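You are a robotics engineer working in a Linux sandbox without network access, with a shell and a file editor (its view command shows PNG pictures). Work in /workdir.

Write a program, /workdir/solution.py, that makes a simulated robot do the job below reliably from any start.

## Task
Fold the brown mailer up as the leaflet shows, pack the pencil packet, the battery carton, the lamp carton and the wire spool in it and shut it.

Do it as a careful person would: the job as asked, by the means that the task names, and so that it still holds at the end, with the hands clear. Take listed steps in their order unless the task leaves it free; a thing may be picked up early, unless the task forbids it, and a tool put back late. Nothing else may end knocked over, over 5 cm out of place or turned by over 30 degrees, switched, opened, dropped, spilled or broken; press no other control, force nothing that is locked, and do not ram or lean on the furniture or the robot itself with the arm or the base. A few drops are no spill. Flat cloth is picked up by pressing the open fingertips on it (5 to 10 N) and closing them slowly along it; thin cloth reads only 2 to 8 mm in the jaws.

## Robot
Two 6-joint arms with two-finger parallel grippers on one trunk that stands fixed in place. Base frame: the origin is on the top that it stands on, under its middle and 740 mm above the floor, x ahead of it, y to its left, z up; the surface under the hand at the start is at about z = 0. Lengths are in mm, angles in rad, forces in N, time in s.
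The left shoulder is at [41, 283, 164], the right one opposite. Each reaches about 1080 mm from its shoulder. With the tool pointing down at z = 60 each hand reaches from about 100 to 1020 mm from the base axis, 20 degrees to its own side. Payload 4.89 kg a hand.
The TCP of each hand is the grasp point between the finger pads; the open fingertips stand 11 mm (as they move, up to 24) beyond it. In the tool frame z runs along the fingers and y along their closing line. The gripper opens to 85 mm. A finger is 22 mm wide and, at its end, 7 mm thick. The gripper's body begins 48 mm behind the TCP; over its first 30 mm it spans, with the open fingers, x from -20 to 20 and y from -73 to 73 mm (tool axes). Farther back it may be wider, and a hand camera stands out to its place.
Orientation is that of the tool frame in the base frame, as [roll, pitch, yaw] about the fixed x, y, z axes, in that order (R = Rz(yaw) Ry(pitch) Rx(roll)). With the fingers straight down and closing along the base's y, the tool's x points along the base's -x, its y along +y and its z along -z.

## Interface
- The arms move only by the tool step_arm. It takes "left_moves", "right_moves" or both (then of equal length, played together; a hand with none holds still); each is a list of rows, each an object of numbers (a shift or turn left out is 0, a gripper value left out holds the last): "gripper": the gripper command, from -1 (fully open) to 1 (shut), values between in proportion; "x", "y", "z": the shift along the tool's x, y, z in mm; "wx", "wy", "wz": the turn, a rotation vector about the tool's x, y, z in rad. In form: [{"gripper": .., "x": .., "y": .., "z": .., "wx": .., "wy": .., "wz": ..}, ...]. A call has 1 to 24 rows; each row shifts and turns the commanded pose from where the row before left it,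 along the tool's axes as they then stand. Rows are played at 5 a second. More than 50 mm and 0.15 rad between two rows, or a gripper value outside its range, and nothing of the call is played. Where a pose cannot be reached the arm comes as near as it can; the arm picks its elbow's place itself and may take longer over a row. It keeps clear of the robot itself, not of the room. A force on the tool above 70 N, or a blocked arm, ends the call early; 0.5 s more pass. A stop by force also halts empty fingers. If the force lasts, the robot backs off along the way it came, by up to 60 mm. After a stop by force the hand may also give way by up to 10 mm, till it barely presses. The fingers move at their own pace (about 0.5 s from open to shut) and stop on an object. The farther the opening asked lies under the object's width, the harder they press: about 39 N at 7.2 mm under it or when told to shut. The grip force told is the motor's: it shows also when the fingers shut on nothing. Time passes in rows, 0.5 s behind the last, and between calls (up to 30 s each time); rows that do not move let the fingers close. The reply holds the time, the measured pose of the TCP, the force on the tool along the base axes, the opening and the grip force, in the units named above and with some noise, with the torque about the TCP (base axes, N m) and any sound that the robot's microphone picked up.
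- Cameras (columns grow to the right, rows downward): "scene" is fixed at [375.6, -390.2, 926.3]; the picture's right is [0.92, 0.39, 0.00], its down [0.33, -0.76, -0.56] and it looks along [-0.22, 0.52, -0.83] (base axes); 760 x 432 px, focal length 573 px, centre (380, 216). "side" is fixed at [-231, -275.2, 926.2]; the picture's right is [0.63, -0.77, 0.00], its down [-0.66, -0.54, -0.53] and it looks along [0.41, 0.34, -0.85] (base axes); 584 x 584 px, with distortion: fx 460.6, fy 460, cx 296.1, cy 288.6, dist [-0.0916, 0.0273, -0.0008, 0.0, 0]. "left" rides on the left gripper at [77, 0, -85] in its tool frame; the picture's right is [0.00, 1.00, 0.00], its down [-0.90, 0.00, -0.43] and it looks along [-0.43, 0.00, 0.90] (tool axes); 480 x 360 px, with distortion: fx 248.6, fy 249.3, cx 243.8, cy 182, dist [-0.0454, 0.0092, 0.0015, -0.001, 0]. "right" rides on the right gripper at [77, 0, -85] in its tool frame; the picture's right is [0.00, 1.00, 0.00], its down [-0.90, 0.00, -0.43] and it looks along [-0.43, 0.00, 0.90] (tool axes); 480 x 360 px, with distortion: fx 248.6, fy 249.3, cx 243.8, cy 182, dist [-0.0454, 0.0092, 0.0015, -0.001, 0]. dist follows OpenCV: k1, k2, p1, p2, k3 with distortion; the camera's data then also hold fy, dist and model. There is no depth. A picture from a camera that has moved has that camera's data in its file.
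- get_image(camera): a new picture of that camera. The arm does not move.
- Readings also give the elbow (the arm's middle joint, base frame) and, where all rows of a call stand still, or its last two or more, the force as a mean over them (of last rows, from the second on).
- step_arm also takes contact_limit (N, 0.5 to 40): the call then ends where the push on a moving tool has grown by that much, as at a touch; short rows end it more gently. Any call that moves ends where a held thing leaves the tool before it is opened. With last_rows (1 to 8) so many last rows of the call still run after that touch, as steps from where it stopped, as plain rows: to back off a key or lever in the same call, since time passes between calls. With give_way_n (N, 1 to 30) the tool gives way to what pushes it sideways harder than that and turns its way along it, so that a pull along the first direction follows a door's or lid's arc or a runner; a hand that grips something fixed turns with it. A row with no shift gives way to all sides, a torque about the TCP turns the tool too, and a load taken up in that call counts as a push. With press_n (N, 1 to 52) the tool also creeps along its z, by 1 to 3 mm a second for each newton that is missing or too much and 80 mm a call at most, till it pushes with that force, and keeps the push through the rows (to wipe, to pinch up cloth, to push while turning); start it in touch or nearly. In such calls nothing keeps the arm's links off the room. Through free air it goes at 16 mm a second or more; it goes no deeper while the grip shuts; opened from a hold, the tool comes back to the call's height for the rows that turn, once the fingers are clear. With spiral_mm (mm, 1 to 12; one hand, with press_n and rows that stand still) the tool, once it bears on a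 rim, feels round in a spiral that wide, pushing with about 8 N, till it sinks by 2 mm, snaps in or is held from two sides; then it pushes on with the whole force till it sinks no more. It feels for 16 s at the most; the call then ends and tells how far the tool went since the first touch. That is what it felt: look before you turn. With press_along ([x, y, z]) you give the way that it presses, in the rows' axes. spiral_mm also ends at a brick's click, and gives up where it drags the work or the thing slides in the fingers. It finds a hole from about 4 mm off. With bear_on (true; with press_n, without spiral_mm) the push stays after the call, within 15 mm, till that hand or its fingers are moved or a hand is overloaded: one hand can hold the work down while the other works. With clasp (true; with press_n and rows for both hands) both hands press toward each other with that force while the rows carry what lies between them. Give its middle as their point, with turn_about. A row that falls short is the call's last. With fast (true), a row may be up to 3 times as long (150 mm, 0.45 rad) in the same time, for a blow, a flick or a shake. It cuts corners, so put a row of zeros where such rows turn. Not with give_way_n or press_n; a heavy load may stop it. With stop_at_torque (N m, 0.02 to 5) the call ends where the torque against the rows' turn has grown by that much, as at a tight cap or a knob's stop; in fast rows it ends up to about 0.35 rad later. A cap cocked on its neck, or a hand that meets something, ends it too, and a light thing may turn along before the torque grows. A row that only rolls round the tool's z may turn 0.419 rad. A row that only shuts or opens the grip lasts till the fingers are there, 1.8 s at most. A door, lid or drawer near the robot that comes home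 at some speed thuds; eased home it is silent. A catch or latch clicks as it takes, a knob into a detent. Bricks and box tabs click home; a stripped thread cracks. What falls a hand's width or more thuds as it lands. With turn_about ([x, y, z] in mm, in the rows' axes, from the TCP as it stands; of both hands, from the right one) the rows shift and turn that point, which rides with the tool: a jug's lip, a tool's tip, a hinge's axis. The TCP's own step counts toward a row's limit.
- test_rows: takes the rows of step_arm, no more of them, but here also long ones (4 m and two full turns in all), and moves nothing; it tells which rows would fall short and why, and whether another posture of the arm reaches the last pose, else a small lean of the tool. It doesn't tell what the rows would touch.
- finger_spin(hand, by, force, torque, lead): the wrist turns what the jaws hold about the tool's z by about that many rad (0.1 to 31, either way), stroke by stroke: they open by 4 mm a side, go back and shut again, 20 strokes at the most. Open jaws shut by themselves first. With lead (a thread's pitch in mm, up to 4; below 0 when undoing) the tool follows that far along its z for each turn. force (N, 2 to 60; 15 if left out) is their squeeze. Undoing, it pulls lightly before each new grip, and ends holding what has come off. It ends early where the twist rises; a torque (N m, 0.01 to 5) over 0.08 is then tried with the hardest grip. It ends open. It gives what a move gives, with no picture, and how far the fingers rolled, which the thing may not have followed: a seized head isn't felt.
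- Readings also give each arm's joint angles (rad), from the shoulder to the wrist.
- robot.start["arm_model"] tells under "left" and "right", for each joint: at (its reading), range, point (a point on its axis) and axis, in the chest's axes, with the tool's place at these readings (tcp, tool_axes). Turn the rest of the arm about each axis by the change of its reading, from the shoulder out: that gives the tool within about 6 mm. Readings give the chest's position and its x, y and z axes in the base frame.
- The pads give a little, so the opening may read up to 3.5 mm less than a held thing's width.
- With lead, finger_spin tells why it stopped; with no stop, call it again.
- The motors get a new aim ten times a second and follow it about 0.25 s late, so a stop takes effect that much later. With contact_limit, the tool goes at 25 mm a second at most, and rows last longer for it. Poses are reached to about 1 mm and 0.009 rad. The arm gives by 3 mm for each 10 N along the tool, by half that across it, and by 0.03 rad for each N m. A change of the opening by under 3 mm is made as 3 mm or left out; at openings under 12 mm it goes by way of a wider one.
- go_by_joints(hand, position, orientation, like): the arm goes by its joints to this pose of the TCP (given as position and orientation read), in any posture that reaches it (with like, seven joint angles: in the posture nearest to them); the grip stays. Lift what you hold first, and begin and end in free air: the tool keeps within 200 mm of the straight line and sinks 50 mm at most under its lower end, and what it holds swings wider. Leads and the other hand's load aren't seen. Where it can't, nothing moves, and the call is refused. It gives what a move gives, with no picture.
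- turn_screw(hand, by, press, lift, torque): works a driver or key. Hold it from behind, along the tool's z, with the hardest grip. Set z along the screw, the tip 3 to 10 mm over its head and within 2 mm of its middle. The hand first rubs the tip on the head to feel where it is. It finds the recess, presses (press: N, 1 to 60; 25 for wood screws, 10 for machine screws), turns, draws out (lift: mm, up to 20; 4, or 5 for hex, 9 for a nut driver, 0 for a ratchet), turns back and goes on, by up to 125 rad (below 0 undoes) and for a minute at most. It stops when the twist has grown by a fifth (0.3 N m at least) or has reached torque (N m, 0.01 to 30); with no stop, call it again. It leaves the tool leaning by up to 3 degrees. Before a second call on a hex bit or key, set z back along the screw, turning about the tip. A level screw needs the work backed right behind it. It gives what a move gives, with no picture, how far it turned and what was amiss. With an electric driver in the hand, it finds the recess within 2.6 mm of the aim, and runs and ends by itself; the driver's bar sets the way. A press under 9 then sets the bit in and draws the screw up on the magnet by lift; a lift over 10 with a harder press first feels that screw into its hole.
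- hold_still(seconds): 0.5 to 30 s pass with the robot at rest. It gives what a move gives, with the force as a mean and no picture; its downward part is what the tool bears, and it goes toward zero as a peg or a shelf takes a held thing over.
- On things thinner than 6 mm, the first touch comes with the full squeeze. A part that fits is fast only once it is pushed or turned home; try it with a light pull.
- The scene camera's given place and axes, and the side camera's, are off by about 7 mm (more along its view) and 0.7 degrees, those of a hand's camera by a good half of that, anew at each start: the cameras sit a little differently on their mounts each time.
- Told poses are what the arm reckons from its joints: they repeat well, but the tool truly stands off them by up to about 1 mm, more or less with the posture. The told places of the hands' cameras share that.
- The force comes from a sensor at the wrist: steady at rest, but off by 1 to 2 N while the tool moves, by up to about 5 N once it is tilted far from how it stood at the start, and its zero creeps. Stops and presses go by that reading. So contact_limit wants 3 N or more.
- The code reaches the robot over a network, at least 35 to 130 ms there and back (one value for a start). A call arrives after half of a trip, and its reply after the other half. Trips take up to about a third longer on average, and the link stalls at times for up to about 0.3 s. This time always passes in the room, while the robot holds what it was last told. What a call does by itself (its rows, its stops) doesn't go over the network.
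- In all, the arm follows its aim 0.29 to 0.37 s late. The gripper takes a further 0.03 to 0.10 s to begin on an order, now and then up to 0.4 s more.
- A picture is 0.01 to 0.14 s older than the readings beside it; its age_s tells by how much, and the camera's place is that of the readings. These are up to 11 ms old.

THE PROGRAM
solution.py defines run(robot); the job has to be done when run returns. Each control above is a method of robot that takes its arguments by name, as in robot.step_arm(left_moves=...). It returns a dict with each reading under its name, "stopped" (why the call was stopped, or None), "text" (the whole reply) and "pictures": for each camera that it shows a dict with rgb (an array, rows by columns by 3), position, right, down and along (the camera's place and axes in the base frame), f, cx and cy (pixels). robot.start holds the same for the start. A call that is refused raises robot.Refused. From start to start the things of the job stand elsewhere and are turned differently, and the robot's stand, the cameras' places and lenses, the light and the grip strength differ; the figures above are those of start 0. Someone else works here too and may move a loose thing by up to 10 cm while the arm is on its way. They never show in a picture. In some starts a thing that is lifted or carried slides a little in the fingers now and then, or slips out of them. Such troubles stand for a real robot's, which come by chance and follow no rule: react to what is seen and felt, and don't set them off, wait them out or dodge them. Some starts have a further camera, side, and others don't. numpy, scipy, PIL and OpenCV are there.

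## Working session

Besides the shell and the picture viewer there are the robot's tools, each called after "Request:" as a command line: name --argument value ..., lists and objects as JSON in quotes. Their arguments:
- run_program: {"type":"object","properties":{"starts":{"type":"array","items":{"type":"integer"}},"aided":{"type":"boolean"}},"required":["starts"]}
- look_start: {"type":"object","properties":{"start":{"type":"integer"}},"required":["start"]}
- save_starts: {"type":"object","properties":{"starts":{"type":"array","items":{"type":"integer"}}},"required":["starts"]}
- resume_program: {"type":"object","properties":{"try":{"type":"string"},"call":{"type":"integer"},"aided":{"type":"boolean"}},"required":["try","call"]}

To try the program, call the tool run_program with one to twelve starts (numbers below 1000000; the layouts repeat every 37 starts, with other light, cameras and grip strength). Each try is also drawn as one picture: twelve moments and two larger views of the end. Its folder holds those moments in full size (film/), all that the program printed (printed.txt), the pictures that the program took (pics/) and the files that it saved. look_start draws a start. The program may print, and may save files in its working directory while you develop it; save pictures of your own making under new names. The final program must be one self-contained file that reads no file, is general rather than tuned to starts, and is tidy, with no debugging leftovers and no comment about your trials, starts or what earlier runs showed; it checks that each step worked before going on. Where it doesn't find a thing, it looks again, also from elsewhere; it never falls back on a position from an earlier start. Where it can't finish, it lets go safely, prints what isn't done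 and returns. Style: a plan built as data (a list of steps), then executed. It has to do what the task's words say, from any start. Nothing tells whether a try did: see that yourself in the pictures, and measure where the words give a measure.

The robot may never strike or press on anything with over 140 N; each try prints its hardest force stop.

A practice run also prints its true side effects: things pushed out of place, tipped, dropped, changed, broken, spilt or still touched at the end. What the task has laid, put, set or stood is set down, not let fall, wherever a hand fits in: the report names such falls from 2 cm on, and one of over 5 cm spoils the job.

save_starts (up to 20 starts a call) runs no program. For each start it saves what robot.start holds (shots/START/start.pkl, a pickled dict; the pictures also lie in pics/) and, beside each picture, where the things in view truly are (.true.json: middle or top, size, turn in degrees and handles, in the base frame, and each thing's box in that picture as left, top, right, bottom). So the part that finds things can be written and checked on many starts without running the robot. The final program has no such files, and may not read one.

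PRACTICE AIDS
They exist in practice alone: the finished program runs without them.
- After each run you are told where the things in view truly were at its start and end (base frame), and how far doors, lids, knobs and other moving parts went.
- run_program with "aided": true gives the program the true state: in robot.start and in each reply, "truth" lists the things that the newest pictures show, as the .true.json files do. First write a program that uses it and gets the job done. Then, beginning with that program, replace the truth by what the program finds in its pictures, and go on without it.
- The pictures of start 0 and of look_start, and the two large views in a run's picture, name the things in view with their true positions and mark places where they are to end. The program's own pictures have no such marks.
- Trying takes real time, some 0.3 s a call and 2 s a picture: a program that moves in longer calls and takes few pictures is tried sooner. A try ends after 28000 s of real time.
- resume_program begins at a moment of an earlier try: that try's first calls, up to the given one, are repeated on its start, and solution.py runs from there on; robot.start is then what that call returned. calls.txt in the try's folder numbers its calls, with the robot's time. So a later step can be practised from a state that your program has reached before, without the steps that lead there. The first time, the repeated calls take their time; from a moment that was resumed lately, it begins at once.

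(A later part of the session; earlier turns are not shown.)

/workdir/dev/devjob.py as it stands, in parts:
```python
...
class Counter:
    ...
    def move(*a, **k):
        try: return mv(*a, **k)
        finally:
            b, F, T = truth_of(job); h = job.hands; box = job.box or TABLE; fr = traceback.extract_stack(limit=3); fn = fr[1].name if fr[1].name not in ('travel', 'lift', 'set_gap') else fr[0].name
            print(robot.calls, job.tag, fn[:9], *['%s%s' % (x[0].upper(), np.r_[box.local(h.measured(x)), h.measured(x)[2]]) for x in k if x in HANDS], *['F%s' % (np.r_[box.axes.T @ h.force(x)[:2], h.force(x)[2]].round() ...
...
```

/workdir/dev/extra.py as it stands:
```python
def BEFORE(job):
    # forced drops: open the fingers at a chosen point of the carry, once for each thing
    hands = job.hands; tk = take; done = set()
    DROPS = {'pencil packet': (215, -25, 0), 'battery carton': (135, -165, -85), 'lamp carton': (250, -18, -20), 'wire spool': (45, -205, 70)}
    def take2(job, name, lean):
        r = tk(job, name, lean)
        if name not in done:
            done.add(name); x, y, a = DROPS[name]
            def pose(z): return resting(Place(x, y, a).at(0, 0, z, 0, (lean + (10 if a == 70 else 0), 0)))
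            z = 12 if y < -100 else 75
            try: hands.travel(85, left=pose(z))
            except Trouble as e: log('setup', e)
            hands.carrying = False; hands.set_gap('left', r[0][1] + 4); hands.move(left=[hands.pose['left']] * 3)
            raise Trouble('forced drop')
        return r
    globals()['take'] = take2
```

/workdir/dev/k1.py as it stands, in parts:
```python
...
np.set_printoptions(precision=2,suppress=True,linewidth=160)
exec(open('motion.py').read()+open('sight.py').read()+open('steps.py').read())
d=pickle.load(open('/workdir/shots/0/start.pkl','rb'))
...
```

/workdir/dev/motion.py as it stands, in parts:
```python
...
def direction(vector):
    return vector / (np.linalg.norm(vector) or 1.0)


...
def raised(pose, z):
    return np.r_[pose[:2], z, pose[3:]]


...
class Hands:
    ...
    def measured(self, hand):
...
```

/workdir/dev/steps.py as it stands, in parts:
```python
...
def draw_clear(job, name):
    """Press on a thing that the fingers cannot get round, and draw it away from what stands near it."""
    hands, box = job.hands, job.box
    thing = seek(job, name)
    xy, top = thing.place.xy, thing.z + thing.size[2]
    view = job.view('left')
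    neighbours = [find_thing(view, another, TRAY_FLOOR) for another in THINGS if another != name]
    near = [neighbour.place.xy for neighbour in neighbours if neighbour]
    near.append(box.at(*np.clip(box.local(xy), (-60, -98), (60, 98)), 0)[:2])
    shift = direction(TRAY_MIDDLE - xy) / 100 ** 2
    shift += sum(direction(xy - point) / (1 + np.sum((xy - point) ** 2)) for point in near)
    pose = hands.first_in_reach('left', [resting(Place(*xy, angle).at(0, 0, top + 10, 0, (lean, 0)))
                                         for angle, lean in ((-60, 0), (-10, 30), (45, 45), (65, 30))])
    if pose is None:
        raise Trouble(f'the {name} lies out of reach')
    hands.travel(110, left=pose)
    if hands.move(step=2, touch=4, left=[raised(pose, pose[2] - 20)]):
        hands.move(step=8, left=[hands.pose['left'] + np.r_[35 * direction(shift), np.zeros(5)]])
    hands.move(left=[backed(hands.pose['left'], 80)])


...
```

Request:
resume_program --try "103_start47" --call 356 --aided true

```text
start 47: the program ran to its end; ended at 919 s after 180 calls; force stops 0; side effects: pencil packet was dropped, not set down; pencil packet was let fall 7 cm into its place; picture: runs/109_start47/film.png
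truly, at the start (base frame, mm): brown mailer middle [122.0, 227.0, 2.0], turned -87.0 degrees; pencil packet middle [224.0, -162.0, 13.0], turned -87.0 degrees; brown mailer inside top [126.0, 227.0, 3.0], turned -87.0 degrees; battery carton middle [162.0, -150.0, 14.0], turned -95.0 degrees; lamp carton middle [99.0, -172.0, 13.0], turned -84.0 degrees; wire spool middle [34.0, -154.0, 14.0], turned -90.0 degrees; mailer leaflet middle [539.0, 115.0, 133.0], turned -109.0 degrees; brown mailer tuck flap middle [386.0, 240.0, 2.0], turned to -0.0 degrees (shut 90.0, open 0.0); brown mailer lid middle [301.0, 236.0, 2.0], turned to -0.0 degrees (shut 90.0, open 0.0); brown mailer right lid wing middle [307.0, 126.0, 2.0], turned to 0.0 degrees (shut 90.0, open 0.0); brown mailer left lid wing middle [296.0, 346.0, 2.0], turned to 0.0 degrees (shut 90.0, open 0.0); orange t-shirt middle [359.0, -441.0, 39.0], its own corners (two of the hem, then the upper outer ends) [[419.0, -417.0, 5.0], [368.0, -464.0, 5.0], [251.0, -431.0, 5.0], [334.0, -402.0, 5.0]], the middle of its top edge [343.0, -419.0, 80.0], 17% lying open; brown mailer back wall middle [212.0, 232.0, 2.0], turned to -0.0 degrees (shut 90.0, open 0.0); calculator middle [620.0, -475.0, 10.0], turned -102.0 degrees; shirt tub middle [340.0, -455.0, 35.0], turned 0.0 degrees; brown mailer right back ear middle [217.0, 110.0, 2.0], turned to 0.0 degrees (shut 90.0, open 0.0)
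truly, at the end (base frame, mm): brown mailer middle [273.0, 108.0, 2.0], turned -96.0 degrees; pencil packet middle [213.0, -29.0, 9.0], turned 2.0 degrees; brown mailer inside top [277.0, 107.0, 3.0], turned -96.0 degrees; battery carton middle [162.0, -150.0, 14.0], turned -95.0 degrees; lamp carton middle [99.0, -172.0, 13.0], turned -84.0 degrees; wire spool middle [34.0, -154.0, 14.0], turned -90.0 degrees; brown mailer tuck flap middle [362.0, 98.0, 204.0], turned to 0.3 degrees (shut 90.0, open 0.0); brown mailer lid middle [345.0, 100.0, 121.0], turned to -11.4 degrees (shut 90.0, open 0.0); brown mailer right lid wing middle [333.0, -10.0, 121.0], turned to -1.2 degrees (shut 90.0, open 0.0); brown mailer right wall top middle [263.0, 13.0, 65.0], turned to 79.1 degrees (shut 90.0, open 0.0); brown mailer left lid wing middle [357.0, 209.0, 121.0], turned to -0.2 degrees (shut 90.0, open 0.0); brown mailer left wall top middle [284.0, 202.0, 65.0], turned to 86.5 degrees (shut 90.0, open 0.0); brown mailer right inner wall middle [263.0, 17.0, 35.0], turned to 100.1 degrees (shut 90.0, open 0.0); brown mailer front wall middle [214.0, 114.0, 33.0], turned to 89.3 degrees (shut 90.0, open 0.0); brown mailer right outer wall middle [262.0, 10.0, 33.0], turned to 89.7 degrees (shut 90.0, open 0.0); brown mailer back wall middle [332.0, 101.0, 33.0], turned to 89.2 degrees (shut 90.0, open 0.0)
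truly, parts that move: brown mailer tuck flap turns from 90 (shut) to 0 (open) degrees: -0 at the start, -0 to 0.3 on the way, 0.3 at the end; brown mailer lid turns from 90 (shut) to 0 (open) degrees: -0 at the start, -11.4 to -0 on the way, -11.4 at the end; brown mailer right lid wing turns from 90 (shut) to 0 (open) degrees: 0 at the start, -1.2 to 0 on the way, -1.2 at the end; brown mailer left lid wing turns from 90 (shut) to 0 (open) degrees: 0 at the start, -0.2 to 0 on the way, -0.2 at the end; brown mailer back wall turns from 90 (shut) to 0 (open) degrees: -0 at the start, -0 to 89.2 on the way, 89.2 at the end; brown mailer right back ear turns from 90 (shut) to 0 (open) degrees: 0 at the start, 0 to 89.5 on the way, 89.5 at the end; brown mailer left wall top turns from 90 (shut) to 0 (open) degrees: 86.5 at the start, 86.5 to 86.5 on the way, 86.5 at the end; brown mailer left inner wall turns from 90 (shut) to 0 (open) degrees: 92.8 at the start, 92.8 to 92.8 on the way, 92.8 at the end
While trying to pack the pencil packet: forced drop; the pencil packet is not in the box.
While trying to pack the pencil packet: the fingers could not get round the pencil packet; the pencil packet is not in the box.
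While trying to pack the pencil packet: the fingers could not get round the pencil packet; the pencil packet is not in the box.
While trying to pack the pencil packet: the fingers could not get round the pencil packet; the pencil packet is not in the box.
While trying to pack the pencil packet: the fingers could not get round the pencil packet; the pencil packet is not in the box.
While trying to pack the pencil packet: the fingers could not get round the pencil packet; the pencil packet is not in the box.
```

```bash
cd /workdir/dev; cat ../runs/109_start47/log.txt | cut -c1-170
```

```text
   thing 360 penc [ 222.2 -161.4    4.    92.7] 0.96 32 err [-1.8  0.6 -0.5] off None
   thing 364 penc [ 222.7 -163.2    4.    92.9] 0.85 32 err [-1.3 -1.2 -0.5] off None
TROUBLE 371 forced drop [('pack', 1230), ('take2', 1619)] clock: 660.4
   660 at trouble (273 105|-6) rwt=79 rfe=90 riw=100 rbe=90 rw=-1 l=-11 L[1 0 0] R[-1  0  0] w36/0
FAULT ['forced drop']
   look 376 l over_floor (273 106|-6) moved [ 0.1 -0.1  0.1] err [-0.3  1.3  0. ] n232/0.90 x2
   look 379 l over_right_floor (272 105|-6) moved [-0.4 -0.9 -0.2] err [-0.7  0.4 -0.2] n262/0.93 x2
FAULT ['the pencil packet is not in the box']
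   thing 383 penc [211.9 -21.6   3.9   1.7] 0.83 32 err [-1.1 -0.6  3.4] off None
   thing 387 penc [211.1 -21.    3.9   2. ] 0.86 32 err [-1.9 -0.   3.4] off None
   STOP 390 stopped in row 5 (left hand): the force on the tool changed 
   thing 395 penc [212.3 -21.6   3.9   1.8] 0.80 32 err [-0.7 -0.6  3.4] off None
   thing 397 batt [ 160.2 -148.7    4.1   83.7] 0.76 30 err [-1.8  1.3 -0.4] off None
   thing 397 lamp [  98.2 -170.8    4.1   98.1] 0.89 36 err [-0.8  1.2  0.1] off None
   thing 397 wire [  34.2 -152.8    4.    19.4] 1.04 40 err [ 0.2  1.2 -0.5] off None
   STOP 400 stopped in row 10 (left hand): the force on the tool changed
TROUBLE 402 the fingers could not get round the pencil packet [('pack', 1230), ('take2', 1611), ('take', 1218)] clock: 707.4
   707 at trouble (273 105|-6) rwt=79 rfe=90 riw=100 rw=-1 rbe=90 l=-11 L[ 1  0 -1] R[-1  0  0] w0/0
FAULT ['the fingers could not get round the pencil packet']
   look 407 l over_floor (273 106|-6) moved [0.3 1.  0.1] err [-0.5  1.4 -0.1] n234/0.90 x2
   look 410 l over_right_floor (272 105|-6) moved [-0.4 -1.2 -0.1] err [-0.8  0.2 -0.1] n266/0.96 x2
FAULT ['the pencil packet is not in the box']
   thing 414 penc [211.9 -23.5   3.9   1.7] 0.83 32 err [-1.1 -0.5  3.4] off None
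   thing 418 penc [210.7 -22.8   3.9   1.8] 0.84 32 err [-2.3  0.2  3.4] off None
   STOP 421 stopped in row 6 (left hand): the force on the tool changed 
   thing 426 penc [211.8 -23.3   3.9   1.8] 0.85 32 err [-1.2 -0.3  3.4] off None
   thing 428 batt [ 159.7 -148.8    4.1   84. ] 0.76 30 err [-2.3  1.2 -0.4] off None
   thing 428 lamp [  98.  -170.8    4.1   98. ] 0.89 36 err [-1.   1.2  0.1] off None
   thing 428 wire [  33.7 -152.9    4.    19.7] 1.04 40 err [-0.3  1.1 -0.5] off None
   STOP 431 stopped in row 9 (left hand): the force on the tool changed 
TROUBLE 433 the fingers could not get round the pencil packet [('pack', 1230), ('take2', 1611), ('take', 1218)] clock: 754.8
   755 at trouble (273 105|-6) rwt=79 rfe=90 riw=100 rw=-1 rbe=90 l=-11 L[ 1  0 -1] R[-1  0  0] w0/0
FAULT ['the fingers could not get round the pencil packet']
   look 438 l over_floor (272 106|-6) moved [0.1 1.2 0.1] err [-0.7  1.4 -0.1] n233/0.90 x2
   look 441 l over_right_floor (273 105|-6) moved [ 0.2 -1.  -0. ] err [-0.5  0.3 -0.1] n245/0.95 x2
FAULT ['the pencil packet is not in the box']
   thing 445 penc [212.1 -24.7   3.9   2. ] 0.82 32 err [-0.9 -0.7  3.4] off None
   thing 449 penc [211.1 -24.3   3.9   1.9] 0.86 32 err [-1.9 -0.3  3.4] off None
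   STOP 452 stopped in row 12 (left hand): the force on the tool changed
   DRIFT left [-0.9  1.7  0.2 -0.3 -0.2  0.3]
   thing 457 penc [212.1 -24.6   3.9   2. ] 0.83 32 err [-0.9 -0.6  3.4] off None
   thing 459 batt [ 159.7 -148.5    4.1   83.6] 0.76 30 err [-2.3  1.5 -0.4] off None
   thing 459 lamp [  98.4 -170.3    4.1   97.6] 0.89 36 err [-0.6  1.7  0.1] off None
   thing 459 wire [  34.3 -152.5    4.    96.6] 1.00 40 err [ 0.3  1.5 -0.5] off None
   STOP 462 stopped in row 10 (left hand): the force on the tool changed
TROUBLE 464 the fingers could not get round the pencil packet [('pack', 1230), ('take2', 1611), ('take', 1218)] clock: 804.1
   804 at trouble (273 108|-6) rwt=79 rfe=90 riw=100 rw=-1 rbe=90 l=-11 L[1 0 0] R[-1  0  0] w0/0
FAULT ['the fingers could not get round the pencil packet']
   look 469 l over_floor (273 108|-7) moved [ 0.4  3.  -0.4] err [ 0.2  0.4 -0.5] n247/0.93 x2
   look 472 l over_right_floor (273 107|-7) moved [-0.2 -1.1 -0.1] err [ 0.1 -0.7 -0.6] n265/0.94 x2
FAULT ['the pencil packet is not in the box']
   thing 476 penc [211.8 -26.8   3.9   2.1] 0.87 32 err [-1.2 -0.8  3.4] off None
   thing 480 penc [211.2 -26.3   3.9   2.3] 0.86 32 err [-1.8 -0.3  3.4] off None
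   STOP 483 stopped in row 13 (left hand): the force on the tool changed
   thing 488 penc [211.7 -27.    3.9   2.3] 0.83 32 err [-1.3 -1.   3.4] off None
   thing 490 batt [ 160.2 -148.9    4.1   83.9] 0.78 30 err [-1.8  1.1 -0.4] off None
   thing 490 lamp [  98.3 -170.6    4.1   97.4] 0.92 36 err [-0.7  1.4  0.1] off None
   thing 490 wire [  34.  -152.9    4.    98.3] 1.00 40 err [ 0.   1.1 -0.5] off None
   STOP 493 stopped in row 10 (left hand): the force on the tool changed
TROUBLE 495 the fingers could not get round the pencil packet [('pack', 1230), ('take2', 1611), ('take', 1218)] clock: 854.5
   854 at trouble (273 108|-6) rwt=79 rfe=90 riw=100 rw=-1 rbe=90 l=-11 L[ 1  0 -1] R[-1  0  0] w0/0
FAULT ['the fingers could not get round the pencil packet']
   look 500 l over_floor (273 109|-6) moved [-0.1  1.3  0.1] err [-0.1  0.6 -0.5] n243/0.91 x2
   look 503 l over_right_floor (273 107|-7) moved [-0.1 -1.2 -0.2] err [-0.2 -0.6 -0.6] n265/0.93 x2
FAULT ['the pencil packet is not in the box']
   thing 507 penc [211.7 -28.5   3.9   2.2] 0.80 32 err [-1.3 -0.5  4.4] off None
   thing 511 penc [210.7 -28.8   3.9   2.3] 0.86 32 err [-2.3 -0.8  4.4] off None
   STOP 514 stopped in row 13 (left hand): the force on the tool changed
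   thing 519 penc [211.9 -28.9   3.9   2.2] 0.81 32 err [-1.1 -0.9  4.4] off None
   thing 521 batt [ 160.  -149.2    4.1   83.2] 0.78 30 err [-2.   0.8 -0.4] off None
   thing 521 lamp [  98.4 -170.8    4.1   97.5] 0.94 36 err [-0.6  1.2  0.1] off None
   thing 521 wire [  34.2 -153.     4.    19.9] 1.00 40 err [ 0.2  1.  -0.5] off None
   STOP 524 stopped in row 10 (left hand): the force on the tool changed
TROUBLE 526 the fingers could not get round the pencil packet [('pack', 1230), ('take2', 1611), ('take', 1218)] clock: 903.8
   904 at trouble (273 108|-6) rwt=79 rfe=90 riw=100 rw=-1 rbe=90 l=-11 L[ 1  0 -1] R[-1  0  0] w0/0
FAULT ['the fingers could not get round the pencil packet']
   look 531 l over_floor (273 109|-7) moved [0.3 1.3 0. ] err [ 0.2  0.7 -0.6] n247/0.92 x2
   look 534 l over_right_floor (273 107|-7) moved [-0.1 -1.2 -0. ] err [ 0.  -0.6 -0.6] n268/0.94 x2
FAULT ['the pencil packet is not in the box']
S16 FAILED pack the pencil packet call 534 t915 F2 
```

```bash
cd /workdir/dev; grep -E '^(38[89]|39[0-9]|40[0-3]) ' ../runs/109_start47/watch.txt | cut -c1-120; sed -n '398,403p' ../runs/109_start47/calls.txt | cut -c1-260
```

```text
389 s16 take L[ -46.9 -131.3   75.6] F[ 0  0 -1] F[-1  0  0] w44/0 [1 0 0] bw=89.1 fw=89.2 l=-11 rbe=90 rfe=90 riw=100 r
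390 s16 take L[ -46.8 -131.3   60.2] F[1 0 0] F[-1  0  0] w44/0 [1 0 0] bw=89.1 fw=89.2 l=-11 rbe=90 rfe=90 riw=100 row=
392 s16 seek L[-79.6   0.3 129.9] F[1 0 0] F[-1  0  0] w83/0 [1 0 0] bw=89.1 fw=89.2 liw=93 low=90 lwt=86 l=-11 rfe=90 r
393 s16 seek L[-101.9 -207.2  149.9] F[1 0 0] F[-1  0  0] w83/0 [1 0 0] bw=89.4 fw=89.2 l=-11 rbe=90 rfe=90 riw=100 row=
394 s16 settle L[-101.7 -207.1  149.8] F[1 0 0] F[-1  0  0] w83/0 [1 0 0] bw=89.4 fw=89.2 l=-11 rbe=90 rfe=90 riw=100 ro
396 s16 settle L[-101.7 -207.1  149.8] F[1 0 0] F[-1  0  0] w83/0 [1 0 0] bw=89.1 fw=89.2 l=-11 rbe=90 rfe=90 riw=100 ro
399 s16 draw_clea L[ -46.3 -132.1   31. ] F[0 0 0] F[-1  0  0] w0/0 [1 0 0] bw=89.1 fw=89.2 l=-11 rbe=90 rfe=90 riw=100 
400 s16 draw_clea L[ -45.8 -133.    16.9] F[1 0 1] F[-1  0  0] w0/0 [1 0 0] bw=89.1 fw=89.2 l=-11 rbe=90 rfe=90 riw=100 
401 s16 draw_clea L[ -46.3 -167.9   17.1] F[ 1  0 -1] F[-1  0  0] w0/0 [1 0 0] bw=89.1 fw=89.2 l=-11 rbe=90 rfe=90 riw=1
402 s16 draw_clea L[ -46.1 -167.6   96.5] F[ 1  0 -1] F[-1  0  0] w0/0 [1 0 0] bw=89.1 fw=89.2 l=-11 rbe=90 rfe=90 riw=1
403 s16 let_go L[ -46.3 -167.4  196.8] F[ 1  0 -2] F[-1  0  0] w0/0 [1 0 0] bw=89.1 fw=89.2 l=-11 rbe=90 rfe=90 riw=100 
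398 699.5 s test_rows
399 701.5 s step_arm
400 704.1 s step_arm
401 706.0 s step_arm
402 707.4 s step_arm
403 709.6 s step_arm
```

```bash
cd /workdir/dev; python3 - <<'EOF'
s = open('steps.py').read()
s = s.replace('''        hands.move(step=8, left=[hands.pose['left'] + np.r_[35 * direction(shift), np.zeros(5)]])
''', '''        pose = raised(hands.pose['left'], hands.measured('left')[2] - 3)
        hands.move(step=8, left=[pose, pose + np.r_[35 * direction(shift), np.zeros(5)]])
''')
open('steps.py', 'w').write(s)
EOF
./mk dev 103_start47 s15 21
```

```text
S15 ok slide the box to the tray call 356 t637 F14 
```

Request:
resume_program --try "103_start47" --call 356 --aided true

```text
start 47: the program ran to its end; ended at 1172 s after 374 calls; force stops 0; side effects: none; picture: runs/110_start47/film.png
truly, at the start (base frame, mm): brown mailer middle [122.0, 227.0, 2.0], turned -87.0 degrees; pencil packet middle [224.0, -162.0, 13.0], turned -87.0 degrees; brown mailer inside top [126.0, 227.0, 3.0], turned -87.0 degrees; battery carton middle [162.0, -150.0, 14.0], turned -95.0 degrees; lamp carton middle [99.0, -172.0, 13.0], turned -84.0 degrees; wire spool middle [34.0, -154.0, 14.0], turned -90.0 degrees; mailer leaflet middle [539.0, 115.0, 133.0], turned -109.0 degrees; brown mailer tuck flap middle [386.0, 240.0, 2.0], turned to -0.0 degrees (shut 90.0, open 0.0); brown mailer lid middle [301.0, 236.0, 2.0], turned to -0.0 degrees (shut 90.0, open 0.0); brown mailer right lid wing middle [307.0, 126.0, 2.0], turned to 0.0 degrees (shut 90.0, open 0.0); brown mailer left lid wing middle [296.0, 346.0, 2.0], turned to 0.0 degrees (shut 90.0, open 0.0); orange t-shirt middle [359.0, -441.0, 39.0], its own corners (two of the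 hem, then the upper outer ends) [[419.0, -417.0, 5.0], [368.0, -464.0, 5.0], [251.0, -431.0, 5.0], [334.0, -402.0, 5.0]], the middle of its top edge [343.0, -419.0, 80.0], 17% lying open; brown mailer back wall middle [212.0, 232.0, 2.0], turned to -0.0 degrees (shut 90.0, open 0.0); calculator middle [620.0, -475.0, 10.0], turned -102.0 degrees; shirt tub middle [340.0, -455.0, 35.0], turned 0.0 degrees; brown mailer right back ear middle [217.0, 110.0, 2.0], turned to 0.0 degrees (shut 90.0, open 0.0)
truly, at the end (base frame, mm): brown mailer middle [274.0, 107.0, 2.0], turned -96.0 degrees; pencil packet middle [287.0, 161.0, 12.0], turned -6.0 degrees; brown mailer inside top [278.0, 107.0, 3.0], turned -96.0 degrees; battery carton middle [294.0, 50.0, 13.0], turned 9.0 degrees; lamp carton middle [298.0, 109.0, 12.0], turned -7.0 degrees; wire spool middle [246.0, 83.0, 13.0], turned -60.0 degrees; brown mailer tuck flap middle [363.0, 97.0, 204.0], turned to 0.3 degrees (shut 90.0, open 0.0); brown mailer left lid wing middle [358.0, 209.0, 121.0], turned to -0.2 degrees (shut 90.0, open 0.0); brown mailer lid middle [346.0, 99.0, 121.0], turned to -11.2 degrees (shut 90.0, open 0.0); brown mailer left wall top middle [285.0, 202.0, 65.0], turned to 86.5 degrees (shut 90.0, open 0.0); brown mailer left inner wall middle [284.0, 198.0, 34.0], turned to 92.9 degrees (shut 90.0, open 0.0); brown mailer left outer wall middle [285.0, 205.0, 33.0], turned to 89.6 degrees (shut 90.0, open 0.0); brown mailer left front ear middle [252.0, 205.0, 32.0], turned to 89.5 degrees (shut 90.0, open 0.0); brown mailer back wall middle [333.0, 101.0, 33.0], turned to 89.3 degrees (shut 90.0, open 0.0); brown mailer front wall middle [215.0, 113.0, 33.0], turned to 89.4 degrees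 (shut 90.0, open 0.0); brown mailer right lid wing middle [334.0, -11.0, 121.0], turned to -1.2 degrees (shut 90.0, open 0.0)
truly, parts that move: brown mailer tuck flap turns from 90 (shut) to 0 (open) degrees: -0 at the start, -0 to 0.3 on the way, 0.3 at the end; brown mailer lid turns from 90 (shut) to 0 (open) degrees: -0 at the start, -11.4 to -0 on the way, -11.2 at the end; brown mailer right lid wing turns from 90 (shut) to 0 (open) degrees: 0 at the start, -1.2 to 0 on the way, -1.2 at the end; brown mailer left lid wing turns from 90 (shut) to 0 (open) degrees: 0 at the start, -0.2 to 0 on the way, -0.2 at the end; brown mailer back wall turns from 90 (shut) to 0 (open) degrees: -0 at the start, -0 to 89.3 on the way, 89.3 at the end; brown mailer right back ear turns from 90 (shut) to 0 (open) degrees: 0 at the start, 0 to 89.5 on the way, 89.5 at the end; brown mailer left wall top turns from 90 (shut) to 0 (open) degrees: 86.5 at the start, 86.5 to 86.5 on the way, 86.5 at the end; brown mailer left inner wall turns from 90 (shut) to 0 (open) degrees: 92.8 at the start, 92.8 to 92.9 on the way, 92.9 at the end
While trying to pack the pencil packet: forced drop; the pencil packet is not in the box.
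While trying to pack the pencil packet: the fingers could not get round the pencil packet; the pencil packet is not in the box.
While trying to pack the battery carton: forced drop; the battery carton is not in the box.
While trying to pack the battery carton: the fingers could not get round the battery carton; the battery carton is not in the box.
While trying to pack the lamp carton: forced drop; the lamp carton is not in the box.
While trying to pack the lamp carton: the fingers could not get round the lamp carton; the lamp carton is not in the box.
While trying to pack the lamp carton: the fingers could not get round the lamp carton; the lamp carton is not in the box.
While trying to pack the lamp carton: the fingers could not get round the lamp carton; the lamp carton is not in the box.
While trying to pack the wire spool: forced drop; the wire spool is not in the box.
While trying to pack the wire spool: the fingers could not get round the wire spool; the wire spool is not in the box.
```

```bash
cd /workdir/dev; cat ../runs/110_start47/log.txt | grep -vE 'look|FAULT|at trouble' | cut -c1-130
```

```text
   thing 360 penc [ 222.2 -161.4    4.    92.7] 0.96 32 err [-1.8  0.6 -0.5] off None
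   thing 364 penc [ 222.8 -163.3    4.    93. ] 0.86 32 err [-1.2 -1.3 -0.5] off None
TROUBLE 371 forced drop [('pack', 1231), ('take2', 1620)] clock: 660.4
   thing 383 penc [212.1 -25.4   3.9 179.5] 0.80 32 err [-0.9 -0.4  3.4] off None
   thing 387 penc [213.3 -24.3   3.9 179.6] 0.85 32 err [0.3 0.7 3.4] off None
   STOP 390 stopped in row 12 (left hand): the force on the tool changed
   thing 394 penc [212.4 -25.2   3.9 179.7] 0.83 32 err [-0.6 -0.2  3.4] off None
   thing 396 batt [ 160.5 -149.3    4.1   83.5] 0.85 30 err [-1.5  0.7 -0.4] off None
   thing 396 lamp [  98.2 -170.7    4.1   97.6] 0.90 36 err [-0.8  1.3  0.1] off None
   thing 396 wire [  34.5 -152.5    4.    95.5] 1.00 40 err [ 0.5  1.5 -0.5] off None
   STOP 399 stopped in row 10 (left hand): the force on the tool changed
TROUBLE 401 the fingers could not get round the pencil packet [('pack', 1231), ('take2', 1612), ('take', 1219)] clock: 703.0
   thing 413 penc [210.3 -55.6   3.9 179.7] 0.81 32 err [-1.7  0.4  3.4] off None
   thing 417 penc [212.1 -55.4   3.9 179.8] 0.84 32 err [0.1 0.6 3.4] off None
   STOP 420 stopped in row 14 (left hand): the force on the tool changed
   thing 426 penc [281.1 137.8  79.8  -7.5] 0.62 32 err [-0.9 -0.2  2.3] off [-1.3  0.1]
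   STOP 428 stopped in row 7 (left hand): the force on the tool changed 
S16 ok pack the pencil packet call 433 t747 F10  pen[ 6 30 -2]
   thing 437 batt [ 160.3 -149.2    4.1   83.8] 0.78 30 err [-1.7  0.8 -0.4] off None
   thing 441 batt [ 160.7 -150.5    4.1   84.4] 0.85 30 err [-1.3 -0.5 -0.4] off None
TROUBLE 448 forced drop [('pack', 1231), ('take2', 1620)] clock: 769.5
   thing 460 batt [ 136.3 -163.     4.    94.9] 0.62 30 err [ 1.3  1.  -0.5] off None
   thing 464 batt [ 133.  -164.8    4.1   92.6] 0.61 30 err [-2.  -0.8 -0.4] off None
   STOP 467 stopped in row 14 (left hand): the force on the tool changed
   thing 471 batt [ 135.6 -163.3    4.1   94.6] 0.68 30 err [ 0.6  0.7 -0.4] off None
   thing 473 lamp [  97.1 -170.7    4.1   97.2] 0.94 36 err [-0.9  1.3  0.1] off None
   thing 473 wire [  34.1 -153.3    4.    19.8] 1.00 40 err [ 0.1  1.7 -0.5] off None
   STOP 476 stopped in row 8 (left hand): the force on the tool changed 
TROUBLE 478 the fingers could not get round the battery carton [('pack', 1231), ('take2', 1612), ('take', 1219)] clock: 812.9
   thing 490 batt [ 166.7 -158.1    4.1   92.3] 0.75 30 err [-2.3  0.9 -0.4] off None
   thing 494 batt [ 167.8 -158.9    4.1   93.9] 0.78 30 err [-1.2  0.1 -0.4] off None
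   thing 502 batt [293.9  72.4  80.1  -7.4] 0.83 30 err [ 1.9 -0.6 -2.4] off [0.8 0.5]
   STOP 504 stopped in row 7 (left hand): the force on the tool changed 
S17 ok pack the battery carton call 509 t856 F20  pen[ 7 30 -2] bat[ 23 -33   1]
S18 ok make room between them call 517 t868 F5  pen[ 6 53  1] bat[ 26 -55  13]
   DRIFT left [-0.  -1.4 -0.6  0.3  0.3  0.2]
   thing 521 lamp [  98.5 -170.4    4.1   97.5] 0.92 36 err [-0.5  1.6  0.1] off None
   thing 525 lamp [  98.5 -172.2    4.1   96.4] 0.80 36 err [-0.5 -0.2  0.1] off None
TROUBLE 532 forced drop [('pack', 1231), ('take2', 1620)] clock: 892.1
   thing 544 lamp [246.4 -17.9   4.  157.8] 0.86 36 err [-2.6  0.1  4. ] off None
   thing 548 lamp [246.2 -16.6   3.9 159.6] 0.84 36 err [-2.8  1.4  3.9] off None
   STOP 551 stopped in row 4 (left hand): the force on the tool changed 
   thing 555 lamp [246.2 -18.1   4.  158.3] 0.88 36 err [-2.8 -0.1  4. ] off None
   thing 557 batt [294.   48.    4.    8.2] 0.57 30 err [-0.  -2.   0.5] off None
   thing 557 wire [  35.2 -153.4    4.    20. ] 1.00 40 err [ 0.2  1.6 -0.5] off None
   STOP 560 stopped in row 10 (left hand): the force on the tool changed
TROUBLE 562 the fingers could not get round the lamp carton [('pack', 1231), ('take2', 1612), ('take', 1219)] clock: 932.3
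   thing 574 lamp [244.  -34.5   4.  159.6] 0.87 36 err [-3.  -0.5  4. ] off None
   thing 578 lamp [245.1 -33.    3.9 159.7] 0.79 36 err [-1.9  1.   3.9] off None
   STOP 581 stopped in row 13 (left hand): the force on the tool changed
   thing 585 lamp [243.9 -34.7   4.  159.7] 0.89 36 err [-3.1 -0.7  4. ] off None
   thing 587 batt [294.   48.1   4.    8.5] 0.55 30 err [ 0.  -1.9  0.5] off None
   thing 587 wire [  35.1 -153.6    4.    97. ] 1.00 40 err [ 0.1  1.4 -0.5] off None
   STOP 590 stopped in row 10 (left hand): the force on the tool changed
TROUBLE 592 the fingers could not get round the lamp carton [('pack', 1231), ('take2', 1612), ('take', 1219)] clock: 974.5
   thing 604 lamp [242.4 -47.5   4.  160.1] 0.91 36 err [-2.6 -0.5  4. ] off None
   thing 608 lamp [243.3 -46.3   3.9 160.2] 0.79 36 err [-1.7  0.7  3.9] off None
   STOP 611 stopped in row 14 (left hand): the force on the tool changed
   thing 615 lamp [242.9 -47.6   4.  160.2] 0.89 36 err [-2.1 -0.6  4. ] off None
   thing 617 batt [294.3  48.2   4.    8.5] 0.58 30 err [ 0.3 -1.8  0.5] off None
   thing 617 wire [  35.3 -153.3    4.    96.8] 1.00 40 err [ 0.3  1.7 -0.5] off None
   STOP 620 stopped in row 10 (left hand): the force on the tool changed
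TROUBLE 622 the fingers could not get round the lamp carton [('pack', 1231), ('take2', 1612), ('take', 1219)] clock: 1017.4
   thing 634 lamp [239.6 -61.1   4.  162. ] 0.74 36 err [-2.4 -0.1  4. ] off None
   thing 638 lamp [240.7 -60.6   3.9 161.9] 0.69 36 err [-1.3  0.4  3.9] off None
   STOP 641 stopped in row 14 (left hand): the force on the tool changed
   thing 647 lamp [299.1 108.8  80.1  -7.4] 0.98 36 err [ 0.1 -0.2 -0.9] off [1.7 0.5]
   STOP 649 stopped in row 7 (left hand): the force on the tool changed 
S19 ok pack the lamp carton call 654 t1062 F11  pen[ 6 53 -2] bat[ 26 -55  14] lam[23  4 -1]
   thing 658 wire [  34.9 -154.8    4.    96.2] 1.00 40 err [ 0.9  1.2 -0.5] off None
   thing 662 wire [  33.8 -155.4    4.    19.8] 1.00 40 err [-0.2  0.6 -0.5] off None
TROUBLE 669 forced drop [('pack', 1231), ('take2', 1620)] clock: 1088.3
   thing 681 wire [  48.2 -197.8    4.    19.8] 1.00 40 err [ 1.2  2.2 -0.5] off None
   thing 690 wire [  47.7 -198.     4.    96. ] 1.00 40 err [ 0.7  2.  -0.5] off None
   thing 692 batt [294.2  48.1   4.    8.2] 0.58 30 err [ 0.2 -1.9  0.5] off None
   STOP 697 stopped in row 8 (left hand): the force on the tool changed 
TROUBLE 699 the fingers could not get round the wire spool [('pack', 1231), ('take2', 1612), ('take', 1219)] clock: 1127.4
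   thing 711 wire [  82.4 -187.6    4.    19.7] 1.00 40 err [ 0.4  1.4 -0.5] off None
   thing 715 wire [  81.8 -188.4    4.   109.5] 1.00 40 err [-0.2  0.6 -0.5] off None
   thing 723 wire [246.   83.6  80.3   1.5] 0.98 40 err [-1.   0.6 -2.2] off [0.6 0.2]
   STOP 725 stopped in row 7 (left hand): the force on the tool changed 
S20 ok pack the wire spool call 730 t1171 F10  pen[ 5 53 -3] bat[ 26 -55  14] lam[23  4 -1] wir[-26 -27  89]
```

```bash
cd /workdir/dev; mv extra.py old/extra_drops.py; awk 'length>120 {print FILENAME": "FNR": "$0}' motion.py sight.py steps.py plan.py; python3 -m pyflakes ../solution.py 2>&1 | head -3; which black flake8 pylint pycodestyle; ./mk final; python3 - <<'EOF'
import ast,re
src=open('/workdir/solution.py').read()
t=ast.parse(src)
names=[]
for n in ast.walk(t):
    if isinstance(n,(ast.FunctionDef,ast.ClassDef)): names.append(n.name)
for n in t.body:
    if isinstance(n,ast.Assign):
        for x in n.targets:
            if isinstance(x,ast.Name): names.append(x.id)
for n in set(names):
    if len(re.findall(r'\b'+n+r'\b',src))<2: print('unused',n)
for f in ast.walk(t):
    if isinstance(f,ast.FunctionDef):
        stores={x.id for x in ast.walk(f) if isinstance(x,ast.Name) and isinstance(x.ctx,ast.Store)}|{a.arg for a in f.args.args}
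        loads={x.id for x in ast.walk(f) if isinstance(x,ast.Name) and isinstance(x.ctx,ast.Load)}
        u=stores-loads-{'_','self'}
        if u: print(f.name,u)
        if not ast.get_docstring(f) and len(f.body)>3: print('nodoc',f.name)
EOF
```

```text
sight.py: 44:     ('wing', 'lid', [(124.5, 87), (126.5, 99), (139, 116.3), (156.5, 130.3), (174, 139.4), (209.5, 139.4), (228.4, 87)]),
sight.py: 270:                 [[view.project(view.position + pad @ view.axes, values[mount]) for pad in own] for view, mount, own in flat])
sight.py: 273:                [*guess.xy, guess.angle] + [0] * 12, [30, 30, 10] + [4, 4, 7, 0.3, 0.3, 0.3] * 2, (20, 14, 10, 6, 4, 3, 2, 2))
sight.py: 315:             fit = Fit(draw, [marks], start + [0], [10, 10, 0.5, 0.01 if is_round(size) else 10, 0.6], (16, 10, 6, 4, 3, 2))
sight.py: 372:         states = [{**self.folds, **{name: share * angle + (1 - share) * self.folds[name] for name, angle in changed.items()}}
steps.py: 201:     rising = [box.at(u + 30, 35, z - 24, -110), box.at(118, 35, 186, -125, (14, 0)), box.at(100, 35, 180, -140, (28, 0))]
steps.py: 210:     hands.move(step=12, left=[behind(*point) for point in ((78, 75, 34), (66, 120, 30), (62, 170, 18), (60, 225, 0), (62, 270, 0))])
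steps.py: 223:     hands.move(step=15, right=[pushing(box.toward(WALL_PLACE.shifted(1, 5), share), 47) for share in np.linspace(0, 1, 5)])
steps.py: 600:     hands.move(left=[box.at(0, 150, 250, -45) if hand == 'left' else box.at(70, 170, 200)], right=[box.at(90, -170, 220)])
steps.py: 682: SEATING = [(162, 78, -20, 46), (165, 80, -14, 52), (170, 84, -7, 58), (175, 88, 0, 62), (178, 88, 0, 62), (181, 88, 0, 62)]
python3.13: No module named pyflakes
overhead {'box'}
over_right_floor {'hand'}
nodoc raise_front_wall
nodoc __init__
nodoc measured
nodoc rows_needed
nodoc row
nodoc __init__
nodoc __init__
nodoc __init__
nodoc draw
nodoc fingerwhich: no black in (/usr/local/sbin:/usr/local/bin:/usr/sbin:/usr/bin:/sbin:/bin)
which: no flake8 in (/usr/local/sbin:/usr/local/bin:/usr/sbin:/usr/bin:/sbin:/bin)
which: no pylint in (/usr/local/sbin:/usr/local/bin:/usr/sbin:/usr/bin:/sbin:/bin)
which: no pycodestyle in (/usr/local/sbin:/usr/local/bin:/usr/sbin:/usr/bin:/sbin:/bin)
```

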